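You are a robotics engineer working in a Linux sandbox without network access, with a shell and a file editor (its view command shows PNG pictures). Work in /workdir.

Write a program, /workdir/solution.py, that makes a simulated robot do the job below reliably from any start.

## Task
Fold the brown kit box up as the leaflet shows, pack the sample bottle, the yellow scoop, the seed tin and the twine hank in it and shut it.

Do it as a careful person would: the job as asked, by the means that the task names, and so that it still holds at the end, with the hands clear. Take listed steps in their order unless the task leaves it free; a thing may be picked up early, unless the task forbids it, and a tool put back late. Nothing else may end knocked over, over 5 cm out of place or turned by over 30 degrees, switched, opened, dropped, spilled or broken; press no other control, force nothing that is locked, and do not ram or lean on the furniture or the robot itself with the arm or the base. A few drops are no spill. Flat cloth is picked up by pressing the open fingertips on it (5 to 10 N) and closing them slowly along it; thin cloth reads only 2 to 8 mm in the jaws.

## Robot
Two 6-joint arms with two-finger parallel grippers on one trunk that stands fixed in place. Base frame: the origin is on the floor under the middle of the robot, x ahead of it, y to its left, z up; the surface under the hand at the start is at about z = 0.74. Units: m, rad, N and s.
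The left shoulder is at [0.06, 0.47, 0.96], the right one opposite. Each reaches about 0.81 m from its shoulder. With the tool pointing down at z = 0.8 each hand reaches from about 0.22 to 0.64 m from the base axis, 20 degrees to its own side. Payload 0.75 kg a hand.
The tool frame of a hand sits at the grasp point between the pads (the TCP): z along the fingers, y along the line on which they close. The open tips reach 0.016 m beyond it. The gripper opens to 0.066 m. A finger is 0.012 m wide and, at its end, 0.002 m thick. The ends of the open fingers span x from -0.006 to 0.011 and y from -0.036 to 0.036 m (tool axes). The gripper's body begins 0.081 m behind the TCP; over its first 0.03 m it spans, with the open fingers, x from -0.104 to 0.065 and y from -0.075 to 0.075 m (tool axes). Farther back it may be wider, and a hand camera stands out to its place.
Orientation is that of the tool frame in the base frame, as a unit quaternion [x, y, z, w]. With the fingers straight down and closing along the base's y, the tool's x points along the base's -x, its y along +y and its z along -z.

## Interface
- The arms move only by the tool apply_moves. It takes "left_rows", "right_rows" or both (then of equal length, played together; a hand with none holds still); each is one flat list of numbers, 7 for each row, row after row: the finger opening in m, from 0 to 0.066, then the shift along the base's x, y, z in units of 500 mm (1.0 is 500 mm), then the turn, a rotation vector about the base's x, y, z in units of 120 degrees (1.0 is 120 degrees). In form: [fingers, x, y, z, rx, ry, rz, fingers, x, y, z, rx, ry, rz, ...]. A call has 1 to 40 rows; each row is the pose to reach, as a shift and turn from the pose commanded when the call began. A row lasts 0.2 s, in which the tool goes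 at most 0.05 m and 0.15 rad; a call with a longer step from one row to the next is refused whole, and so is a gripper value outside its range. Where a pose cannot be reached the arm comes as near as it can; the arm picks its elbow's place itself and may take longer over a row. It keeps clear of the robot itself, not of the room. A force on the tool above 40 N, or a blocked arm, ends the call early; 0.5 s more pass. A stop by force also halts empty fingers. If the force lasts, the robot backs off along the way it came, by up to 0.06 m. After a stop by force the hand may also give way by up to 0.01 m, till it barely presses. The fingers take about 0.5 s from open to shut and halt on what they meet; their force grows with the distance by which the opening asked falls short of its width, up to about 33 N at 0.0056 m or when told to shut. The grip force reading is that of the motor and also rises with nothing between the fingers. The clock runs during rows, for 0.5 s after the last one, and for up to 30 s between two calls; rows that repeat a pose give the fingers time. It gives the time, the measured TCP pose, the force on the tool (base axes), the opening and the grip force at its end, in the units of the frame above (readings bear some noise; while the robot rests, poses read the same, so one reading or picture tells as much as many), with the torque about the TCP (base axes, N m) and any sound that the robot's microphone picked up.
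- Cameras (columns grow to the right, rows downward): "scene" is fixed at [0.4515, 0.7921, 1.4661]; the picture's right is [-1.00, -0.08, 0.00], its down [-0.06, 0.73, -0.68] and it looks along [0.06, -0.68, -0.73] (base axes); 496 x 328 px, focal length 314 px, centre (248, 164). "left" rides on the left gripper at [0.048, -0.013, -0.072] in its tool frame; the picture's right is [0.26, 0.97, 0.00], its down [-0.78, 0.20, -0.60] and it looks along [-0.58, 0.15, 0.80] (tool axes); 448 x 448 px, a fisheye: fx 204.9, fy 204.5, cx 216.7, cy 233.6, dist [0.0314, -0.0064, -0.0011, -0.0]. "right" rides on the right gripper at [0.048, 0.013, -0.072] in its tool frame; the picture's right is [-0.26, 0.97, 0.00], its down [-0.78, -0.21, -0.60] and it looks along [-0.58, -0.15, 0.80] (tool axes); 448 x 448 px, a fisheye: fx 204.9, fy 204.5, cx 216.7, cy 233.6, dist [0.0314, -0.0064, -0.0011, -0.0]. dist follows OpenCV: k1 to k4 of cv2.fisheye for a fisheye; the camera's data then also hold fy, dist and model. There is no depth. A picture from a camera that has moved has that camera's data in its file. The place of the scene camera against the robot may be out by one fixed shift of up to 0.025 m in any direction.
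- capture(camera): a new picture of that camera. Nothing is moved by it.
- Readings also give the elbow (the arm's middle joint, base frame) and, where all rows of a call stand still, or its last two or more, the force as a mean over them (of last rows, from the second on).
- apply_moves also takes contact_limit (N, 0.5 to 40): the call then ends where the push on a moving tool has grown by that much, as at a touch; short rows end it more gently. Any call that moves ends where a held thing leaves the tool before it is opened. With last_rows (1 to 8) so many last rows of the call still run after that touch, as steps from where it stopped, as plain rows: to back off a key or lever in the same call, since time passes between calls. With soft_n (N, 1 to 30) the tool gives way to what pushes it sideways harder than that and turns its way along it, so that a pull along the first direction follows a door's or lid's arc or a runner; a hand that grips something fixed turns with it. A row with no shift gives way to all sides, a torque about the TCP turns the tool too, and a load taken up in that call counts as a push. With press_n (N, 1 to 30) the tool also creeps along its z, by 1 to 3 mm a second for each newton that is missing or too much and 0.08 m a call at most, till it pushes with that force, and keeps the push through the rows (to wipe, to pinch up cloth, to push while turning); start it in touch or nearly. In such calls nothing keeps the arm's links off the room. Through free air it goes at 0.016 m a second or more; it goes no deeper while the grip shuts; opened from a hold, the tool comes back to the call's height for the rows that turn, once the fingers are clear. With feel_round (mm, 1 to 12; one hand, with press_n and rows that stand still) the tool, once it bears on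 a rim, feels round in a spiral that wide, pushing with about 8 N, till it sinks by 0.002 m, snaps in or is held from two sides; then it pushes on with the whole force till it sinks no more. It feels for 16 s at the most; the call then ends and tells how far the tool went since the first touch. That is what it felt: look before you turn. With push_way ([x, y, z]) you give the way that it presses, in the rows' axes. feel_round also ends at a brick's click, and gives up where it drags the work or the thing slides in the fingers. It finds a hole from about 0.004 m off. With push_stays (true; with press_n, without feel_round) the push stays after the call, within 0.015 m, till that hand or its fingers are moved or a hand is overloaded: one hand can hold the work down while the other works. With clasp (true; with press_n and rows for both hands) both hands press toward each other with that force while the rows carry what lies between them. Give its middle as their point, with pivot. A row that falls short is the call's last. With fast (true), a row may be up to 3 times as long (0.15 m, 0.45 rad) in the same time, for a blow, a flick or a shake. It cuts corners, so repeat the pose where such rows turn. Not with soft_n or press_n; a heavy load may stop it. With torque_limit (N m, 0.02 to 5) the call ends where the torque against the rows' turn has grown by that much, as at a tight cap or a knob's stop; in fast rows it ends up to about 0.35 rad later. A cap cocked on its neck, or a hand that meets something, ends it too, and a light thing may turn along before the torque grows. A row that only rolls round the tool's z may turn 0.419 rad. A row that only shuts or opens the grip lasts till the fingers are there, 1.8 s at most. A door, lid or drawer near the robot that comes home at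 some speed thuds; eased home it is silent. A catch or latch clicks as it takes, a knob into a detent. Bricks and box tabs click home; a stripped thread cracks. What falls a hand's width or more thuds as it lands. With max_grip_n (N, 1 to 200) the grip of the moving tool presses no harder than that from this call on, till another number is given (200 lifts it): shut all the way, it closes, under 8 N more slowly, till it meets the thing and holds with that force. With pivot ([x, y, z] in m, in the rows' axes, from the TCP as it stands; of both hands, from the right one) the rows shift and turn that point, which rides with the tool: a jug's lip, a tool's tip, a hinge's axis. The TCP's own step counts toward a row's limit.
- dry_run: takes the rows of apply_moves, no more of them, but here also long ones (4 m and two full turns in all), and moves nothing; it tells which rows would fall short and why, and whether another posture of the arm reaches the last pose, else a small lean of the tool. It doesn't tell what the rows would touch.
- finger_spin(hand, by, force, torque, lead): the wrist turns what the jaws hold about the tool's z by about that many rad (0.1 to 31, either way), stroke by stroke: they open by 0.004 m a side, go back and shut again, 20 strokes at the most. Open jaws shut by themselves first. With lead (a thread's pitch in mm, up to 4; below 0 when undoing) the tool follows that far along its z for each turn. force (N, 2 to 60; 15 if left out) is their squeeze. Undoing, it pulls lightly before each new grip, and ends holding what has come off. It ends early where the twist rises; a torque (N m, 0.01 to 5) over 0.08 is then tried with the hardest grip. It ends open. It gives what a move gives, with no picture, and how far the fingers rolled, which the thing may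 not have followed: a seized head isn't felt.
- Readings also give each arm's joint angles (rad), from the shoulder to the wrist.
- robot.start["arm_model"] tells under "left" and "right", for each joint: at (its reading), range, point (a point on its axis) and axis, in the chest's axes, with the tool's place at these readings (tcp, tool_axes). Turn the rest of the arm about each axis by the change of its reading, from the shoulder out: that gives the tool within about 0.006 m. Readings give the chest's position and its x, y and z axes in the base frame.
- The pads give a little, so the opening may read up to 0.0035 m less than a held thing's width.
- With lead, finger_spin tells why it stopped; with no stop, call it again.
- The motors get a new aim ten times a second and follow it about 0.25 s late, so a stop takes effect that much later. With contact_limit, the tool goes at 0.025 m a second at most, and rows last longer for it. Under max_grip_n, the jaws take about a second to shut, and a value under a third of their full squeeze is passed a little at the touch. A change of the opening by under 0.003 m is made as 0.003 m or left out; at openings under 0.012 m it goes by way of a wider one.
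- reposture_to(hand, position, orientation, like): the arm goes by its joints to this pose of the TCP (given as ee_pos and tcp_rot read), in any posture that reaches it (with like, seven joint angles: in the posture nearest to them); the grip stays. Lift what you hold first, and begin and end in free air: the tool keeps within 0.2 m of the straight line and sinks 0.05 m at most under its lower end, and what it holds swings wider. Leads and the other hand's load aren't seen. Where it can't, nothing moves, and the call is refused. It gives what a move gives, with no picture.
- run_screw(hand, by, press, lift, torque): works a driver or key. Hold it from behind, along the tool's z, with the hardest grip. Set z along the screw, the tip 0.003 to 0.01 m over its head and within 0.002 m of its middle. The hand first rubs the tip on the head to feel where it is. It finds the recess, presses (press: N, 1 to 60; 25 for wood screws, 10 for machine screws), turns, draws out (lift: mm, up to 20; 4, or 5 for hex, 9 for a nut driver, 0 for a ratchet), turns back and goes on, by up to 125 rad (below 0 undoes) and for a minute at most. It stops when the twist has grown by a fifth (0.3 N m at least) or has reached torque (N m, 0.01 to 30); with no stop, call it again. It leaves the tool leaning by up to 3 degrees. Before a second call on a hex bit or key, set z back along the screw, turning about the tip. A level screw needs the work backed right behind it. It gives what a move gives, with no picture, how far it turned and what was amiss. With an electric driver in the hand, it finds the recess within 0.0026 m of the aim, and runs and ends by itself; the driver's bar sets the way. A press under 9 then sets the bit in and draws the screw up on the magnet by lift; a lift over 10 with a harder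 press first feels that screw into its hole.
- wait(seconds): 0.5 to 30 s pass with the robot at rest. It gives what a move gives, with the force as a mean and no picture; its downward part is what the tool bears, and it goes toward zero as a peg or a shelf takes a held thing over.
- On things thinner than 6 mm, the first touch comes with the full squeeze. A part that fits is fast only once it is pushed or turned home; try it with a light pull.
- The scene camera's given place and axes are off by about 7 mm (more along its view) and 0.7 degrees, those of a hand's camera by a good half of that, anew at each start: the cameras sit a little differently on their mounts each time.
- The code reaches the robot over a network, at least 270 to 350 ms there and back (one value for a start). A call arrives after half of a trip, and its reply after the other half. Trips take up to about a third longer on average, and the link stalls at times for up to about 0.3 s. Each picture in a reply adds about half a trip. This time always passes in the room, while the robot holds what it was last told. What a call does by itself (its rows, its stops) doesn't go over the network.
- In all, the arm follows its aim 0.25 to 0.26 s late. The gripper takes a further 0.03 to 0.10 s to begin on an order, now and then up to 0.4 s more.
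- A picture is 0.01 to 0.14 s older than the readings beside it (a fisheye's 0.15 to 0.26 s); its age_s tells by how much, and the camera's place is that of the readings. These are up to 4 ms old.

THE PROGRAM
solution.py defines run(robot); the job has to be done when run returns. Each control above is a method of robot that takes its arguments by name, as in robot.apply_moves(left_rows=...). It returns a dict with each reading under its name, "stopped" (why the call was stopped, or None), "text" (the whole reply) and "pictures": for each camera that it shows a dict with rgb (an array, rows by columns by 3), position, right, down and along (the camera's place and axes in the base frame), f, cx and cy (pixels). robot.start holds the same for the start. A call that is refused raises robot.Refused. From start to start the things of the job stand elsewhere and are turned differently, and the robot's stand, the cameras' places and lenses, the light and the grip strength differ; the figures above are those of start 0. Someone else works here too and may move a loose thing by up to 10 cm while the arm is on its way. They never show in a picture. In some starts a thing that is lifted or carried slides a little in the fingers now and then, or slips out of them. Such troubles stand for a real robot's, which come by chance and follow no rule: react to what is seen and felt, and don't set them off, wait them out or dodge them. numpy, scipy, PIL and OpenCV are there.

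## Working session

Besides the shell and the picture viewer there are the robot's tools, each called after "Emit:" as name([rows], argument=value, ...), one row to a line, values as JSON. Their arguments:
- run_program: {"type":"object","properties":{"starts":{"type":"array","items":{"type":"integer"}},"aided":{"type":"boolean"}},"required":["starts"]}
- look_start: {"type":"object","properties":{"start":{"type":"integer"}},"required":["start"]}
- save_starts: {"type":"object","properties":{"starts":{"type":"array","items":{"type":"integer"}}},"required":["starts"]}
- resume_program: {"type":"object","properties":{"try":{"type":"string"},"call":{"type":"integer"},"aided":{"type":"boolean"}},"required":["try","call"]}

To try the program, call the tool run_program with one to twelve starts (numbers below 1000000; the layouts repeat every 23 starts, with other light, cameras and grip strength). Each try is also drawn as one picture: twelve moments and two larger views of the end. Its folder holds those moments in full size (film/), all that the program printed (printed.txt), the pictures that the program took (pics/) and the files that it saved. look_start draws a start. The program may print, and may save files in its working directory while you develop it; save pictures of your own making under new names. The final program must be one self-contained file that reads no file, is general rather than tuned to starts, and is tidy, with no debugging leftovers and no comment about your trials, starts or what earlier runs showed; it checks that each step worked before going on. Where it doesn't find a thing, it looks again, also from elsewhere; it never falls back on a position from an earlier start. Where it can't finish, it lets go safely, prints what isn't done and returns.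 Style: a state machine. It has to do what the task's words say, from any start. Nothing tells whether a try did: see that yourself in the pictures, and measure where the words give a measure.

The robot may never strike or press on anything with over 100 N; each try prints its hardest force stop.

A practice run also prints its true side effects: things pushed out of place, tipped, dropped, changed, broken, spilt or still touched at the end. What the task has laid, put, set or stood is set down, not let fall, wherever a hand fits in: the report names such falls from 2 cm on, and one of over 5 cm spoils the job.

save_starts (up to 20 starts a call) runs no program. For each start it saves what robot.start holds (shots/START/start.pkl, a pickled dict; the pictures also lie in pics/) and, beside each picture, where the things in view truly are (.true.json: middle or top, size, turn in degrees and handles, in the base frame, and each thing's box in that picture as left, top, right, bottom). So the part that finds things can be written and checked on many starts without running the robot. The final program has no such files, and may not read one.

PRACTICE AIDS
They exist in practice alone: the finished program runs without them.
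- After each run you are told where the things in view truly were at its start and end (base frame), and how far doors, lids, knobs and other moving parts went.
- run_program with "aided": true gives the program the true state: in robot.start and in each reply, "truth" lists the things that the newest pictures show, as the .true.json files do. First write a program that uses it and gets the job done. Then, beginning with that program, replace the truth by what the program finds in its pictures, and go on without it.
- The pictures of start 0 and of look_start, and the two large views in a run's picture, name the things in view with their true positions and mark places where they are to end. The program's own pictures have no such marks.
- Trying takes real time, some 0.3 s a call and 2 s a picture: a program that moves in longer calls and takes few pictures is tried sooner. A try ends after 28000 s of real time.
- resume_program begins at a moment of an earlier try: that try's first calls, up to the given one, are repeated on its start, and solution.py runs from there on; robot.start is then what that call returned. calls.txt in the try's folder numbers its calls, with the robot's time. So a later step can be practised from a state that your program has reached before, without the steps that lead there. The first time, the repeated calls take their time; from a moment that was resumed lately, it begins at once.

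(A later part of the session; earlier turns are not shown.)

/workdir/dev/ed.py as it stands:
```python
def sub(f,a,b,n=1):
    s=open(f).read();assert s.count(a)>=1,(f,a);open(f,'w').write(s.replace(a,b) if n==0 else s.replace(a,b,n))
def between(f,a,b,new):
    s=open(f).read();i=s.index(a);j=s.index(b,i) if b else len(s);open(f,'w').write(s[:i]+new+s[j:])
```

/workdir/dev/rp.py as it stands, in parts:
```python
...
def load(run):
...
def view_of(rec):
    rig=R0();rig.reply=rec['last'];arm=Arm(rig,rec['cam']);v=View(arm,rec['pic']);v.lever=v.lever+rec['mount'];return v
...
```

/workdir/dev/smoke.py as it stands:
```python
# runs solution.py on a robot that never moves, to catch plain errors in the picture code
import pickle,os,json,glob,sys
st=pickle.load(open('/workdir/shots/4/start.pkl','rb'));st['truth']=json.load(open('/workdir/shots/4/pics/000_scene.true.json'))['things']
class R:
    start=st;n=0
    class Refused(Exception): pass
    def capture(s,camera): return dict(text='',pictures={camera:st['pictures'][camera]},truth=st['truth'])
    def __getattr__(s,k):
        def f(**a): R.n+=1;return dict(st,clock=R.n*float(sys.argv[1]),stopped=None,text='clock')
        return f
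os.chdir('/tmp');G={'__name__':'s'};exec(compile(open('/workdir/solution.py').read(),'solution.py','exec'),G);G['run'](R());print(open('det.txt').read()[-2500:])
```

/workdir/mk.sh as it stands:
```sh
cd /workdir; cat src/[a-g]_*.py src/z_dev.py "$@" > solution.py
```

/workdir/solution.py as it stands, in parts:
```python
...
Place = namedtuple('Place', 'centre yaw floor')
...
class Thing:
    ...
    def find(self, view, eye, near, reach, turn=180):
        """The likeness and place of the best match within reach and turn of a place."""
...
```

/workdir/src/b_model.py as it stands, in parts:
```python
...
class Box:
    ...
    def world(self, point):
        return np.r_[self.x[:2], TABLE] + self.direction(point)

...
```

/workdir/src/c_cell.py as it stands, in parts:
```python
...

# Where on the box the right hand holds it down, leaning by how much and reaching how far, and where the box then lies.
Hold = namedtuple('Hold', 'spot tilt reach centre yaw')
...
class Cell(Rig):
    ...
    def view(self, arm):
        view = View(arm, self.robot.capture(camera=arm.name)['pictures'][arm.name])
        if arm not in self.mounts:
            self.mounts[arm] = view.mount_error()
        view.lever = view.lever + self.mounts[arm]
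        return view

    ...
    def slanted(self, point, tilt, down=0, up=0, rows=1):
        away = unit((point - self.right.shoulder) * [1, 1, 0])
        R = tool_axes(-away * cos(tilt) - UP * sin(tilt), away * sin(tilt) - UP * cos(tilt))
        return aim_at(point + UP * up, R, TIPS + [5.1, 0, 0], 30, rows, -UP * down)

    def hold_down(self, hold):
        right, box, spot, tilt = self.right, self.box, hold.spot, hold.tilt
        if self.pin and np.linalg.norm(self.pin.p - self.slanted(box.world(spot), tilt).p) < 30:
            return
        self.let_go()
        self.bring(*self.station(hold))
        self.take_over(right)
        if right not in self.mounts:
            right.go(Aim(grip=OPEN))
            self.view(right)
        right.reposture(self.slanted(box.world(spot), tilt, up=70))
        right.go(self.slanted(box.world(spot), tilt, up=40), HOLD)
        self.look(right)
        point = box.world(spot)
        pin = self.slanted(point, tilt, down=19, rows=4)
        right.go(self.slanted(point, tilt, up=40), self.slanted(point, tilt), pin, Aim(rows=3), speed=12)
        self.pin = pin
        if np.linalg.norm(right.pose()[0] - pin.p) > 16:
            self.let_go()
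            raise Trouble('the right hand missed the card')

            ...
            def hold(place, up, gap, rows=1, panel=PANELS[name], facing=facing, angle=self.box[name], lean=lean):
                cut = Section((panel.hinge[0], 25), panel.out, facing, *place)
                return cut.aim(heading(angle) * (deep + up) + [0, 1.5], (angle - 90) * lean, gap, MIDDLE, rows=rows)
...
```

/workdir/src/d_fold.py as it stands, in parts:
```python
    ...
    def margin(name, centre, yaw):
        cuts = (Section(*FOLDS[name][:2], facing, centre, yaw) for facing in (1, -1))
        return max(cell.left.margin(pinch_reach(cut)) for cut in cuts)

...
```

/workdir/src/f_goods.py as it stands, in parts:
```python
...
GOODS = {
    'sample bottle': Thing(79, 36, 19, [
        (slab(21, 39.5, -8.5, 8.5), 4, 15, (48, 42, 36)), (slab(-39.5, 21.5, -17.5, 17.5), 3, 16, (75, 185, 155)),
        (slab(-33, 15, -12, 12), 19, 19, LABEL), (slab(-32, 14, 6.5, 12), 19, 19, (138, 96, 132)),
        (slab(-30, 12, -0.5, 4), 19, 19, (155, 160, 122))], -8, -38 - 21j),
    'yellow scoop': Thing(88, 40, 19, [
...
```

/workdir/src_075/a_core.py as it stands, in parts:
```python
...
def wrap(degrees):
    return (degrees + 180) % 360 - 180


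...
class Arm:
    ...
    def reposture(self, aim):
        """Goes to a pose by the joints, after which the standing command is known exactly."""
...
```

```bash
cd /workdir && python - <<'E'
import sys;sys.path.insert(0,'dev')
from ed import *
f='src/c_cell.py'
sub(f,"""        right, box, spot, tilt = self.right, self.box, hold.spot, hold.tilt
        if self.pin and np.linalg.norm(self.pin.p - self.slanted(box.world(spot), tilt).p) < 30:
""","""        right, box, spot = self.right, self.box, hold.spot
        if self.pin and np.linalg.norm(self.pin.p - self.slanted(box.world(spot), hold.tilt).p) < 30:
""")
sub(f,"""            self.view(right)
        right.reposture(""","""            self.view(right)
        tilt = max(range(hold.tilt, 47, 2), key=lambda t: min(0.065, right.margin([self.slanted(box.world(spot), t)])))
        right.reposture(""")
sub(f,"# Where on the box the right hand holds it down, leaning by how much and reaching how far, and where the box then lies.","# Where on the box the right hand holds it down, its least lean and longest reach, and where the box then lies.")
E
cat src/f_goods.py
```

```text
# ------------------------------------------------------------------------------------------------ the goods
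Place = namedtuple('Place', 'centre yaw floor')
WOOD, CARD, SHADE, GREY = GROUNDS = (212, 172, 116), (145, 112, 72), (90, 70, 48), (155, 153, 136)
LABEL = 228, 226, 188


def slab(x0, x1, y0, y1):
    return np.array([x0 + 1j * y0, x1 + 1j * y0, x1 + 1j * y1, x0 + 1j * y1])


def oval(x, y, rx, ry):
    return np.array([x + rx * cos(a) + 1j * (y + ry * sin(a)) for a in range(0, 360, 15)])


def tones(rgb):
    """Warmth, greenness and lightness, such that a colour cast only adds to them."""
    logs = np.log(np.asarray(rgb, np.float32) / 150 + 1 / 6)
    return logs @ np.float32([[1, -1.1, 0.36], [0, 2.2, 0.36], [-1, -1.1, 0.36]])


def outlines(image, scale):
    """The slopes of the tones along rows and columns, such that all crisp edges count alike and soft shadows little."""
    slopes = np.array(np.gradient(cv2.GaussianBlur(image * np.float32([1, 0.7, 0.7]), (0, 0), 2 * scale), axis=(0, 1)))
    return slopes / np.sqrt((slopes ** 2).sum((0, 3), keepdims=True) + (0.03 / scale) ** 2)


class Thing:
    """How a thing looks, as coloured prisms (outline, from and to what height, colour), and the means to find it."""

    def __init__(self, length, width, height, parts, grip=0, slot=None, sure=0.57):
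        self.length, self.width, self.height, self.parts = length, width, height, parts
        self.grip, self.slot = grip, slot  # where along it the jaws take it, and its place in the box
        self.sure = sure  # the likeness that nothing else has to it

    def painted(self, ground, slope, scale):
        """Its top view; what lies below its top is shifted as by a camera that looks along the slope."""
        half = np.round((np.array([self.length, self.width]) * 0.58 + 4) * scale).astype(int)
        picture = np.full((6 * half[1] + 3, 6 * half[0] + 3, 3), ground, np.uint8)
        for outline, low, high, colour in self.parts:
            for z, shade in [(z, 0.8) for z in np.arange(low, high, 3)] + [(high, 1)]:
                points = (outline + slope * (z - self.height)) * scale * 3 + complex(*(3 * half + 1))
                cv2.fillConvexPoly(picture, np.int32(np.c_[points.real, points.imag] * 16),
                                   [c * shade for c in colour], shift=4)
        return picture

    def match(self, view, eye, place, reach, scale):
        """Lays the painting over the picture as it would look from above; gives the best likeness and its place."""
        z, turn = place.floor + self.height, spin(place.yaw)
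        slope = (place.centre - complex(*eye[0][:2])) / turn / max(eye[0][2] - z, 40) * (reach < 60)
        paintings = [self.painted(ground, slope, scale) for ground in (GROUNDS if self.height else [GREY])]
        shape, rim = np.uint8((paintings[-1] != GREY).any(2)), np.ones((round(self.length * scale / 2.4) | 1,) * 2)
        weight = np.float32(cv2.dilate(shape, rim) - cv2.erode(shape, rim) * (self.height == 0))[1::3, 1::3]
        (h, w), room, weight = weight.shape, int(reach * scale), weight / weight.sum()
        x, y = (np.arange(-(n // 2) - room, n // 2 + room + 1) / scale for n in (w, h))
        flat = place.centre + turn * (x + 1j * y[:, None])
        pixels = view.project(np.dstack([flat.real, flat.imag, np.full(flat.shape, z)]), eye).astype(np.float32)
        plan = cv2.remap(view.without_fingers, pixels[..., 0], pixels[..., 1], cv2.INTER_LINEAR, borderValue=BLANK)
        unseen, plan = np.float32((plan == BLANK).all(2)), cv2.GaussianBlur(tones(plan), (0, 0), 0.8)
        unseen, mean, square = (cv2.filter2D(image, -1, weight)[h // 2:-(h // 2), w // 2:-(w // 2)]
                                for image in (unseen, plan, plan ** 2))
        spread, weight, edges, likeness = (square - mean ** 2).sum(2), weight[..., None], outlines(plan, scale), -1
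        for painting in paintings:
            painting = cv2.GaussianBlur(tones(painting), (0, 0), 3)[1::3, 1::3]
            tone, own = (painting * weight).sum((0, 1)), outlines(painting, scale)
            painting, cast = painting - tone, (mean - tone) ** 2 @ [0.2, 0.4, 0]
            in_colour = 2 * cv2.matchTemplate(plan, painting * weight, cv2.TM_CCORR) / (spread + (painting ** 2 * weight).sum() + cast)
            in_outline = sum(cv2.matchTemplate(*pair, cv2.TM_CCORR) for pair in zip(edges, own)) / (own ** 2).sum()
            likeness = np.maximum(likeness, (in_colour + in_outline) / 2 if self.height else in_colour)
        likeness *= (1.12 - 1.5 * unseen * (self.height > 0)).clip(0, 1)
        i, j = np.unravel_index(likeness.argmax(), likeness.shape)
        return likeness[i, j], place._replace(centre=flat[i + h // 2, j + w // 2])

    def find(self, view, eye, near, reach, turn=180):
        """The likeness and place of the best match within reach and turn of a place."""
        scale, found = 34 / self.length, []
        rough = sorted((self.match(view, eye, near._replace(yaw=near.yaw + t), reach, scale)
                        for t in np.arange(-turn, turn + 1, 12)), key=lambda match: -match[0])
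        starts = [rough[0][1]] + [place for _, place in rough if abs(place.centre - rough[0][1].centre) > 25
                                  or abs(wrap(place.yaw - rough[0][1].yaw)) > 30][:2]
        for place in starts:
            for step in (8, 4, 2, 1):
                likeness, place = max((self.match(view, eye, place._replace(yaw=place.yaw + t), self.length / 9, scale * 3)
                                       for t in (-step, 0, step)), key=lambda match: match[0])
            found.append((likeness, place))
        return max(found, key=lambda match: match[0])


BOARD = Thing(250, 190, 0, [(slab(-125, 125, -95, 95), 0, 0, WOOD), (slab(-125, 125, 87, 95), 0, 0, (190, 138, 86))])
GOODS = {
    'sample bottle': Thing(79, 36, 19, [
        (slab(21, 39.5, -8.5, 8.5), 4, 15, (48, 42, 36)), (slab(-39.5, 21.5, -17.5, 17.5), 3, 16, (75, 185, 155)),
        (slab(-33, 15, -12, 12), 19, 19, LABEL), (slab(-32, 14, 6.5, 12), 19, 19, (138, 96, 132)),
        (slab(-30, 12, -0.5, 4), 19, 19, (155, 160, 122))], -8, -38 - 21j),
    'yellow scoop': Thing(88, 40, 19, [
        (oval(-24, 0, 16, 16), 0, 10, (210, 170, 40)), (oval(-24, 0, 20, 20), 16, 19, (232, 200, 72)),
        (slab(-6, 44, -6, 6), 17, 19, (228, 196, 70)), (oval(-24, 0, 17, 17), 19, 19, (165, 122, 12)),
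        (oval(-24, 0, 10, 10), 8, 8, (175, 140, 58))], -24, 39 + 29j),
    'seed tin': Thing(60, 44, 18, [
        (slab(-29.5, 29.5, -21.5, 21.5), 0, 18, (85, 130, 58)), (slab(-26, 26, -18, 18), 18, 18, LABEL),
        (oval(-14.5, 1.5, 8.5, 11), 18, 18, (115, 160, 80)), (slab(-3, 23, -3, 3), 18, 18, (138, 152, 104)),
        (slab(2, 18, 6, 12), 18, 18, (155, 168, 120))], 0, -47 + 31j),
    'twine hank': Thing(62, 35, 18, [
        (slab(-30, 30, -14, 14), 9, 9, (222, 204, 174)), (slab(-21, 21, -16, 16), 9, 14, (165, 124, 68))], 0, 47 - 21j, 0.7)}


def find_board(cell):
    for arm, centre in ((cell.left, 430), (cell.right, 450 - 200j), (cell.right, 500 - 50j), (cell.right, 400 - 320j)):
        cell.overlook(arm, centre)
        view = cell.view(arm)
        likeness, place = BOARD.find(view, cell.box.eye(view, cell.box.x), Place(450 - 160j, 0, TABLE + 10), 250)
        if arm is cell.right:
            cell.park(arm)
        if likeness > 0.5:
            return place
    raise Trouble('the goods board is not to be found')


class Grasp(namedtuple('Grasp', 'lean facing skew')):
    """Jaws across a good: the hand leans along it for reach, and may stand askew where it only moves it nearer."""

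    def aim(self, good, place, up=0, grip=None, rows=1):
        R = about_z(math.radians(place.yaw + self.facing + self.skew)) @ about_y(math.radians(self.lean)) @ DOWNWARD
        at = place.centre + spin(place.yaw) * good.grip
        return aim_at(np.array([at.real, at.imag, place.floor + 10 + up]), R, TIPS - 6 * UP, grip, rows)

    def strain(self, arm, good, place):
        """How awkward this grasp is for an arm; endless where it is out of reach."""
        path = [self.aim(good, place, 70), self.aim(good, place)]
        if arm.margin(path) < 0.07:
            return math.inf
        return abs(self.lean) + 1.5 * abs(self.skew) + 8 * abs(arm.joints_for(path[1])[5]) + 1.5 * abs(self.lean > 15)


STRAIGHT = [Grasp(lean, facing, 0) for lean in range(-25, 26, 5) for facing in (0, 180)]
ASKEW = [Grasp(lean, facing, skew) for lean in range(-45, 31, 5) for facing in (0, 180) for skew in range(-30, 31, 10)]


class Packer:
    """The left hand puts the goods in the box. What it cannot take squarely is first set down where it can."""
    CARRY = 60  # how high above the table a good is carried

    def __init__(self, cell):
        self.cell, self.box = cell, cell.box
        self.places, self.packed, self.vain_searches = {}, set(), 0

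    def in_box(self, points):
        return (points - self.box.centre) / spin(self.box.yaw)

    def floor_at(self, centre):
        local = self.in_box(centre)
        if abs(local.real) < 100 and abs(local.imag) < 66:
            return TABLE + THICK
        return TABLE + 10 * (self.cell.off_board(centre) < 0)

    def spot(self, view, name, near, reach, turn=180):
        """Notes where a good shows in a picture, and tells whether it does."""
        eye = self.box.eye(view, self.box.x)
        likeness, place = GOODS[name].find(view, eye, near, reach, turn)
        if self.floor_at(place.centre) != place.floor:
            likeness, place = GOODS[name].find(view, eye, place._replace(floor=self.floor_at(place.centre)), 20, 12)
        shows = likeness > (max(0.54, GOODS[name].sure - 0.04 * self.vain_searches) if turn == 180 else 0.48)
        if shows:
            self.places[name] = place
        return shows

    def search(self):
        """Looks from above, from one place after another, for the goods whose place is not known."""
        cell, board = self.cell, self.cell.board.centre
        for arm, centre in ((cell.right, board), (cell.right, board + 40 + 70j), (cell.left, self.box.centre),
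                            (cell.left, 430 + 30j), (cell.right, board - 40 - 70j), (cell.left, self.box.centre + 90j)):
            missing = [name for name in GOODS if name not in self.places]
            if not missing:
                return
            cell.take_over(arm)
            cell.overlook(arm, centre)
            view = cell.view(arm)
            for name in missing:
                self.spot(view, name, Place(centre, 0, self.floor_at(centre)), 190)
        if len(self.places) < len(GOODS):
            self.vain_searches += 1
            raise Trouble('a good is not to be found')

    def slots(self, name):
        centre = self.box.centre + spin(self.box.yaw) * GOODS[name].slot
        return [Place(centre, self.box.yaw + flip, TABLE + THICK) for flip in (0, 180)]

    def straight_grasp(self, name, place):
        """The left hand's best grasp for taking a good from a place into its slot, and its strain."""
        left, good = self.cell.left, GOODS[name]
        strains = [grasp.strain(left, good, place) for grasp in STRAIGHT]
        return min(((strain + min(grasp.strain(left, good, slot) for slot in self.slots(name)) / 2, grasp)
                    for strain, grasp in zip(strains, STRAIGHT) if strain < math.inf), default=(math.inf, None))

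    def plan(self, name):
        """The strain, the arm and the grasp for a good's next move, and whether that ends in the box."""
        cell, place = self.cell, self.places[name]
        strain, grasp = self.straight_grasp(name, place)
        if grasp and strain < math.inf:
            return strain - 100 * (strain < 60), cell.left, grasp, True
        return min(((grasp.strain(arm, GOODS[name], place) + 30, arm, grasp, False)
                    for arm in (cell.right, cell.left) for grasp in ASKEW), key=lambda plan: plan[0])

    def relay_place(self, name, arm, grasp):
        """A free place, wholly on the board or off it, that suits both this grasp and the left hand's next one."""
        cell, good = self.cell, GOODS[name]
        x, y, yaws = (a.ravel() for a in np.meshgrid(np.arange(345, 540, 15), np.arange(-120, 130, 15), np.arange(0, 360, 20)))
        centres = x + 1j * y
        corners = centres[:, None] + spin(yaws)[:, None] * slab(-good.length / 2, good.length / 2, -32, 32)
        off, local = cell.off_board(corners), self.in_box(corners)
        free = ((off.min(1) > 12) | (off.max(1) < -10)) & (np.maximum(abs(local.real) - 135, -100 - local.imag).min(1) > 0)
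        for other, place in self.places.items():
            local = (np.c_[corners, centres] - place.centre) / spin(place.yaw)
            free &= (other == name) | (np.maximum(abs(local.real) - GOODS[other].length / 2, abs(local.imag) - 22).min(1) > 12)
        far = np.maximum(abs(centres - complex(*cell.left.shoulder[:2])), abs(centres - complex(*arm.shoulder[:2])) - 2 * abs(grasp.lean))
        best = math.inf, None
        for k in np.flatnonzero(free)[np.argsort(far[free], kind='stable')][:400]:
            place = Place(centres[k], yaws[k], self.floor_at(centres[k]))
            strain = grasp.strain(arm, good, place) + abs(wrap(yaws[k] - self.places[name].yaw)) / 12 + far[k] / 10
            if strain < best[0]:
                best = min(best, (strain + self.straight_grasp(name, place)[0], place), key=lambda choice: choice[0])
        return best[1]

    def next_good(self):
        """The good that is easiest to move, of those that have somewhere to go."""
        plans = {name: self.plan(name) for name in GOODS if name not in self.packed}
        for name in sorted(plans, key=lambda name: plans[name][0]):
            _, arm, grasp, final = plans[name]
            if final or self.relay_place(name, arm, grasp):
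                return name
        for name in plans:
            del self.places[name]
        raise Trouble('no good can be moved')

    def holds(self, arm, name):
        if not -9 < arm.gap - GOODS[name].width < 10:
            self.places.pop(name, None)
            raise Trouble(f'the {name} is not in the jaws')

    def hover(self, name):
        """Brings a hand over a good and looks whether it still lies there."""
        for _ in range(4):
            strain, arm, grasp, final = self.plan(name)
            if strain == math.inf:
                break
            self.cell.take_over(arm)
            near = self.places.pop(name)
            arm.travel(grasp.aim(GOODS[name], near, 65, OPEN), self.cell.clear_height(arm))
            view = self.cell.view(arm)
            if not (self.spot(view, name, near, 35, 12) or self.spot(view, name, near, 130)):
                break
            place = self.places[name]
            if abs(place.centre - near.centre) < 16 and abs(wrap(place.yaw - near.yaw)) < 15 and \
                    grasp.strain(arm, GOODS[name], place) < math.inf:
                return arm, grasp, final
        self.places.pop(name, None)
        raise Trouble(f'the {name} is not where a hand can take it')

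    def pick(self, name, arm, grasp):
        good, place = GOODS[name], self.places[name]
        opening = good.width + (9 if place.floor == TABLE + THICK else 22 + abs(grasp.skew))
        arm.go(grasp.aim(good, place, 45, opening), grasp.aim(good, place, 12), grasp.aim(good, place, rows=3), HOLD, speed=16)
        arm.go(Aim(grip=0), HOLD, grip_n=10)
        self.holds(arm, name)
        arm.go(grasp.aim(good, place, TABLE + self.CARRY - place.floor), speed=15)
        self.holds(arm, name)

    def slid(self, name, arm, grasp, place):
        """How far along the jaws a held good lies from where it should, with the hand over this place."""
        good, view = GOODS[name], self.cell.view(arm)
        shift = arm.pose()[0] - grasp.aim(good, place).p
        held = Place(place.centre + complex(*shift[:2]), place.yaw, place.floor + shift[2])
        likeness, seen = good.find(view, self.box.eye(view, self.box.x), held, 16, 0)
        along = ((seen.centre - held.centre) / spin(place.yaw)).real
        return along if likeness > good.sure and abs(along) > 7 else 0

    def put(self, name, arm, grasp, place):
        """Sets the held good down; the place is asked for anew once the hand is over it."""
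        good = GOODS[name]
        arm.travel(grasp.aim(good, place(), TABLE + self.CARRY - place().floor), 0)
        self.holds(arm, name)
        if place().floor == TABLE + THICK:
            self.cell.look(arm)
        along = self.slid(name, arm, grasp, place())
        aimed = place()._replace(centre=place().centre - spin(place().yaw) * along)
        arm.go(grasp.aim(good, aimed, 50), grasp.aim(good, aimed, 24), speed=14)
        arm.go(grasp.aim(good, aimed, 6, rows=3), grasp.aim(good, aimed, -2.5, rows=3), HOLD)
        self.holds(arm, name)
        self.places[name] = place()
        arm.go(grasp.aim(good, aimed, -1, arm.gap + 7, 3), HOLD, grasp.aim(good, aimed, 22, rows=3),
               grasp.aim(good, aimed, 50), grasp.aim(good, aimed, 75, OPEN), HOLD, speed=18, grip_n=FULL_GRIP)

    def check(self, view, names):
        """Counts as packed those of these goods that show inside the box, clear of where the lid's flaps go."""
        for name in names:
            self.packed.discard(name)
            near, good = self.places.pop(name), GOODS[name]
            if self.spot(view, name, near, 30, 12):
                place = self.places[name]
                corners = self.in_box(place.centre + spin(place.yaw) * np.concatenate([part[0] for part in good.parts]))
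                if abs(corners.real).max() < 95 and -56 < corners.imag.min() and corners.imag.max() < 68:
                    self.packed.add(name)

    def all_in(self):
        """A last look at all the goods together."""
        left = self.cell.left
        left.travel(left.aim._replace(p=self.box.world((0, 0, 110)), grip=OPEN), 0)
        self.cell.look(left)
        self.check(self.cell.view(left), list(GOODS))
        return len(self.packed) == len(GOODS)

    def move_one(self):
        self.search()
        name = self.next_good()
        arm, grasp, final = self.hover(name)
        if final:
            flip = np.argmin([grasp.strain(arm, GOODS[name], slot) for slot in self.slots(name)])
            self.pick(name, arm, grasp)
            self.put(name, arm, grasp, lambda: self.slots(name)[flip])
            self.cell.look(arm)
            self.check(self.cell.view(arm), [name])
        elif relay := self.relay_place(name, arm, grasp):
            self.pick(name, arm, grasp)
            self.put(name, arm, grasp, lambda: relay)
```

```bash
cd /workdir && python - <<'E'
import sys;sys.path.insert(0,'dev')
from ed import *
f='src/f_goods.py'
sub(f,"47 - 21j, 0.7)}","47 - 21j, 0.67)}")
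sub(f,"""        shows = likeness > (max(0.54, GOODS[name].sure - 0.04 * self.vain_searches) if turn == 180 else 0.48)
""","""        sure = GOODS[name].sure
        shows = likeness > (max(0.54, sure - 0.04 * self.vain_searches) if turn == 180 else sure - 0.09)
""")
E
cat dev/t_h3.py; nproc; bash mk.sh dev/lay.py dev/s_lim.py; cat dev/s_lim.py; timeout 500 python dev/smoke.py 16 2>&1 | tail -5
```

```text
from rp import *
from multiprocessing import Pool
cv2.setNumThreads(1)
DB=pickle.load(open('/tmp/gd.pkl','rb'));Q={}
import inspect,textwrap
src=open('/workdir/src/f_goods.py').read();src=textwrap.dedent(src[src.index('    def match('):src.index('    def find(')])
G['Q']=Q;exec(src.replace("    i, j = np.unr","    if Q.get('ban') is not None: likeness[abs(flat[h//2:-(h//2),w//2:-(w//2)]-Q['ban'])<24]=0\n    i, j = np.unr"),G);Thing.match=G['match']
def one(a):
    P,k=a;run,i,rec,f,t=DB[k];Q.clear();Q.update(P);v=view_of(rec);good=GOODS[f[0]]
    if 'parts' in P and f[0]=='twine hank': good.parts=P['parts']
    c=complex(*t['centre'][:2])*1000;near=Place(*f[2]);floor=min((740,743,750),key=lambda z:abs(t['centre'][2]*1000-9.3-z))
    l,p=good.find(v,f[1],Place(c,t['yaw'],floor),10,0)
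    Q['ban']=p.centre;l2,p2=good.find(v,f[1],near,*((190,180) if f[3]==190 else (130,180) if k%2 else (35,12)))
    return f[3],l,l2,run,i,floor,f[3]==190 or k%2
def study(name,sets,every=1):
    K=[k for k,d in enumerate(DB) if d[3][0]==name and abs(complex(*d[4]['centre'][:2])*1000-d[3][2][0])<(150 if d[3][3]==190 else 45) and not d[4].get('tilt')][::every]
    with Pool(2) as pool:
        for P in sets:
            R=pool.map(one,[(P,k) for k in K]);out=[]
            for tag,S in (('far',[r for r in R if r[0]==190]),('near',[r for r in R if r[0]==35]),('box',[r for r in R if r[0]==30])):
                q=lambda v,p:'/'.join(f'{x*100:.0f}' for x in np.percentile(v or [0],p))
                out.append(f"{tag}{len(S)} T{q([r[1] for r in S],[0,10,50])} W{q([r[2] for r in S if r[6]],[50,90,100])} N{q([r[2] for r in S if not r[6]],[100])} bad{sum(r[1]<r[2]+.05 for r in S)}")
            print(' | '.join(out),{k:v for k,v in P.items() if k!='parts'},flush=True)
    return R
if __name__=='__main__': exec(sys.argv[1])
2
def limit(owner,name,most):
    f=getattr(owner,name);n=[0]
    def _w(*a,**k):
        n[0]+=1
        if n[0]>most: raise SystemError('too many '+name)
        return f(*a,**k)
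    setattr(owner,name,_w)
def setup(job):
    OPT['cap']=1500
    try: log('layout',layout())
    except Exception: pass
    limit(Job,'recover',7);limit(RollOver,'roll',3);limit(Shutting,'shut',3);limit(Pinch,'press_flat',8);limit(Pinch,'fold_up',16)
 #40 land  414,314,-35 d2,-8,-2 t0 rs=0(-6) ls=0(-8) 0.1s
fold_up left side psi165 r287 c115 t1216+48 TROUBLE the fingertip missed the card
ABORT too many recover
end t1264 ttle:147,-307,19,46 coop:221,-230,19,46  tin:202,-372,19,46 hank:278,-293,19,46
```

```bash
cd /workdir/dev && cat > t_h4.py <<'E'
from rp import *
from multiprocessing import Pool
cv2.setNumThreads(1)
DB=pickle.load(open('/tmp/gd.pkl','rb'))
def one(k):
    run,i,rec,f,t=DB[k];v=view_of(rec);good=GOODS[f[0]]
    c=complex(*t['centre'][:2])*1000;near=Place(*f[2])
    l,p=good.find(v,f[1],near,190,180)
    return run,i,round(float(l),2),round(abs(p.centre-c)),round(wrap(p.yaw-t['yaw']))
name=sys.argv[1]
K=[k for k,d in enumerate(DB) if d[3][0]==name and d[3][3]==190 and abs(complex(*d[4]['centre'][:2])*1000-d[3][2][0])<150 and not d[4].get('tilt')]
with Pool(2) as pool: R=pool.map(one,K)
print(len(R),[r[2:] for r in R])
E
timeout 500 python t_h4.py "yellow scoop"
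```

```text
18 [(0.63, 9, -9), (0.9, 8, 1), (0.75, 1, 0), (0.76, 4, -1), (0.7, 4, 3), (0.84, 8, -1), (0.75, 7, -2), (0.86, 2, 0), (0.79, 3, -2), (0.8, 9, -3), (0.8, 4, -2), (0.9, 3, 0), (0.64, 9, -7), (0.67, 2, -4), (0.74, 12, -3), (0.71, 4, -3), (0.73, 4, -2), (0.69, 2, 0)]
```

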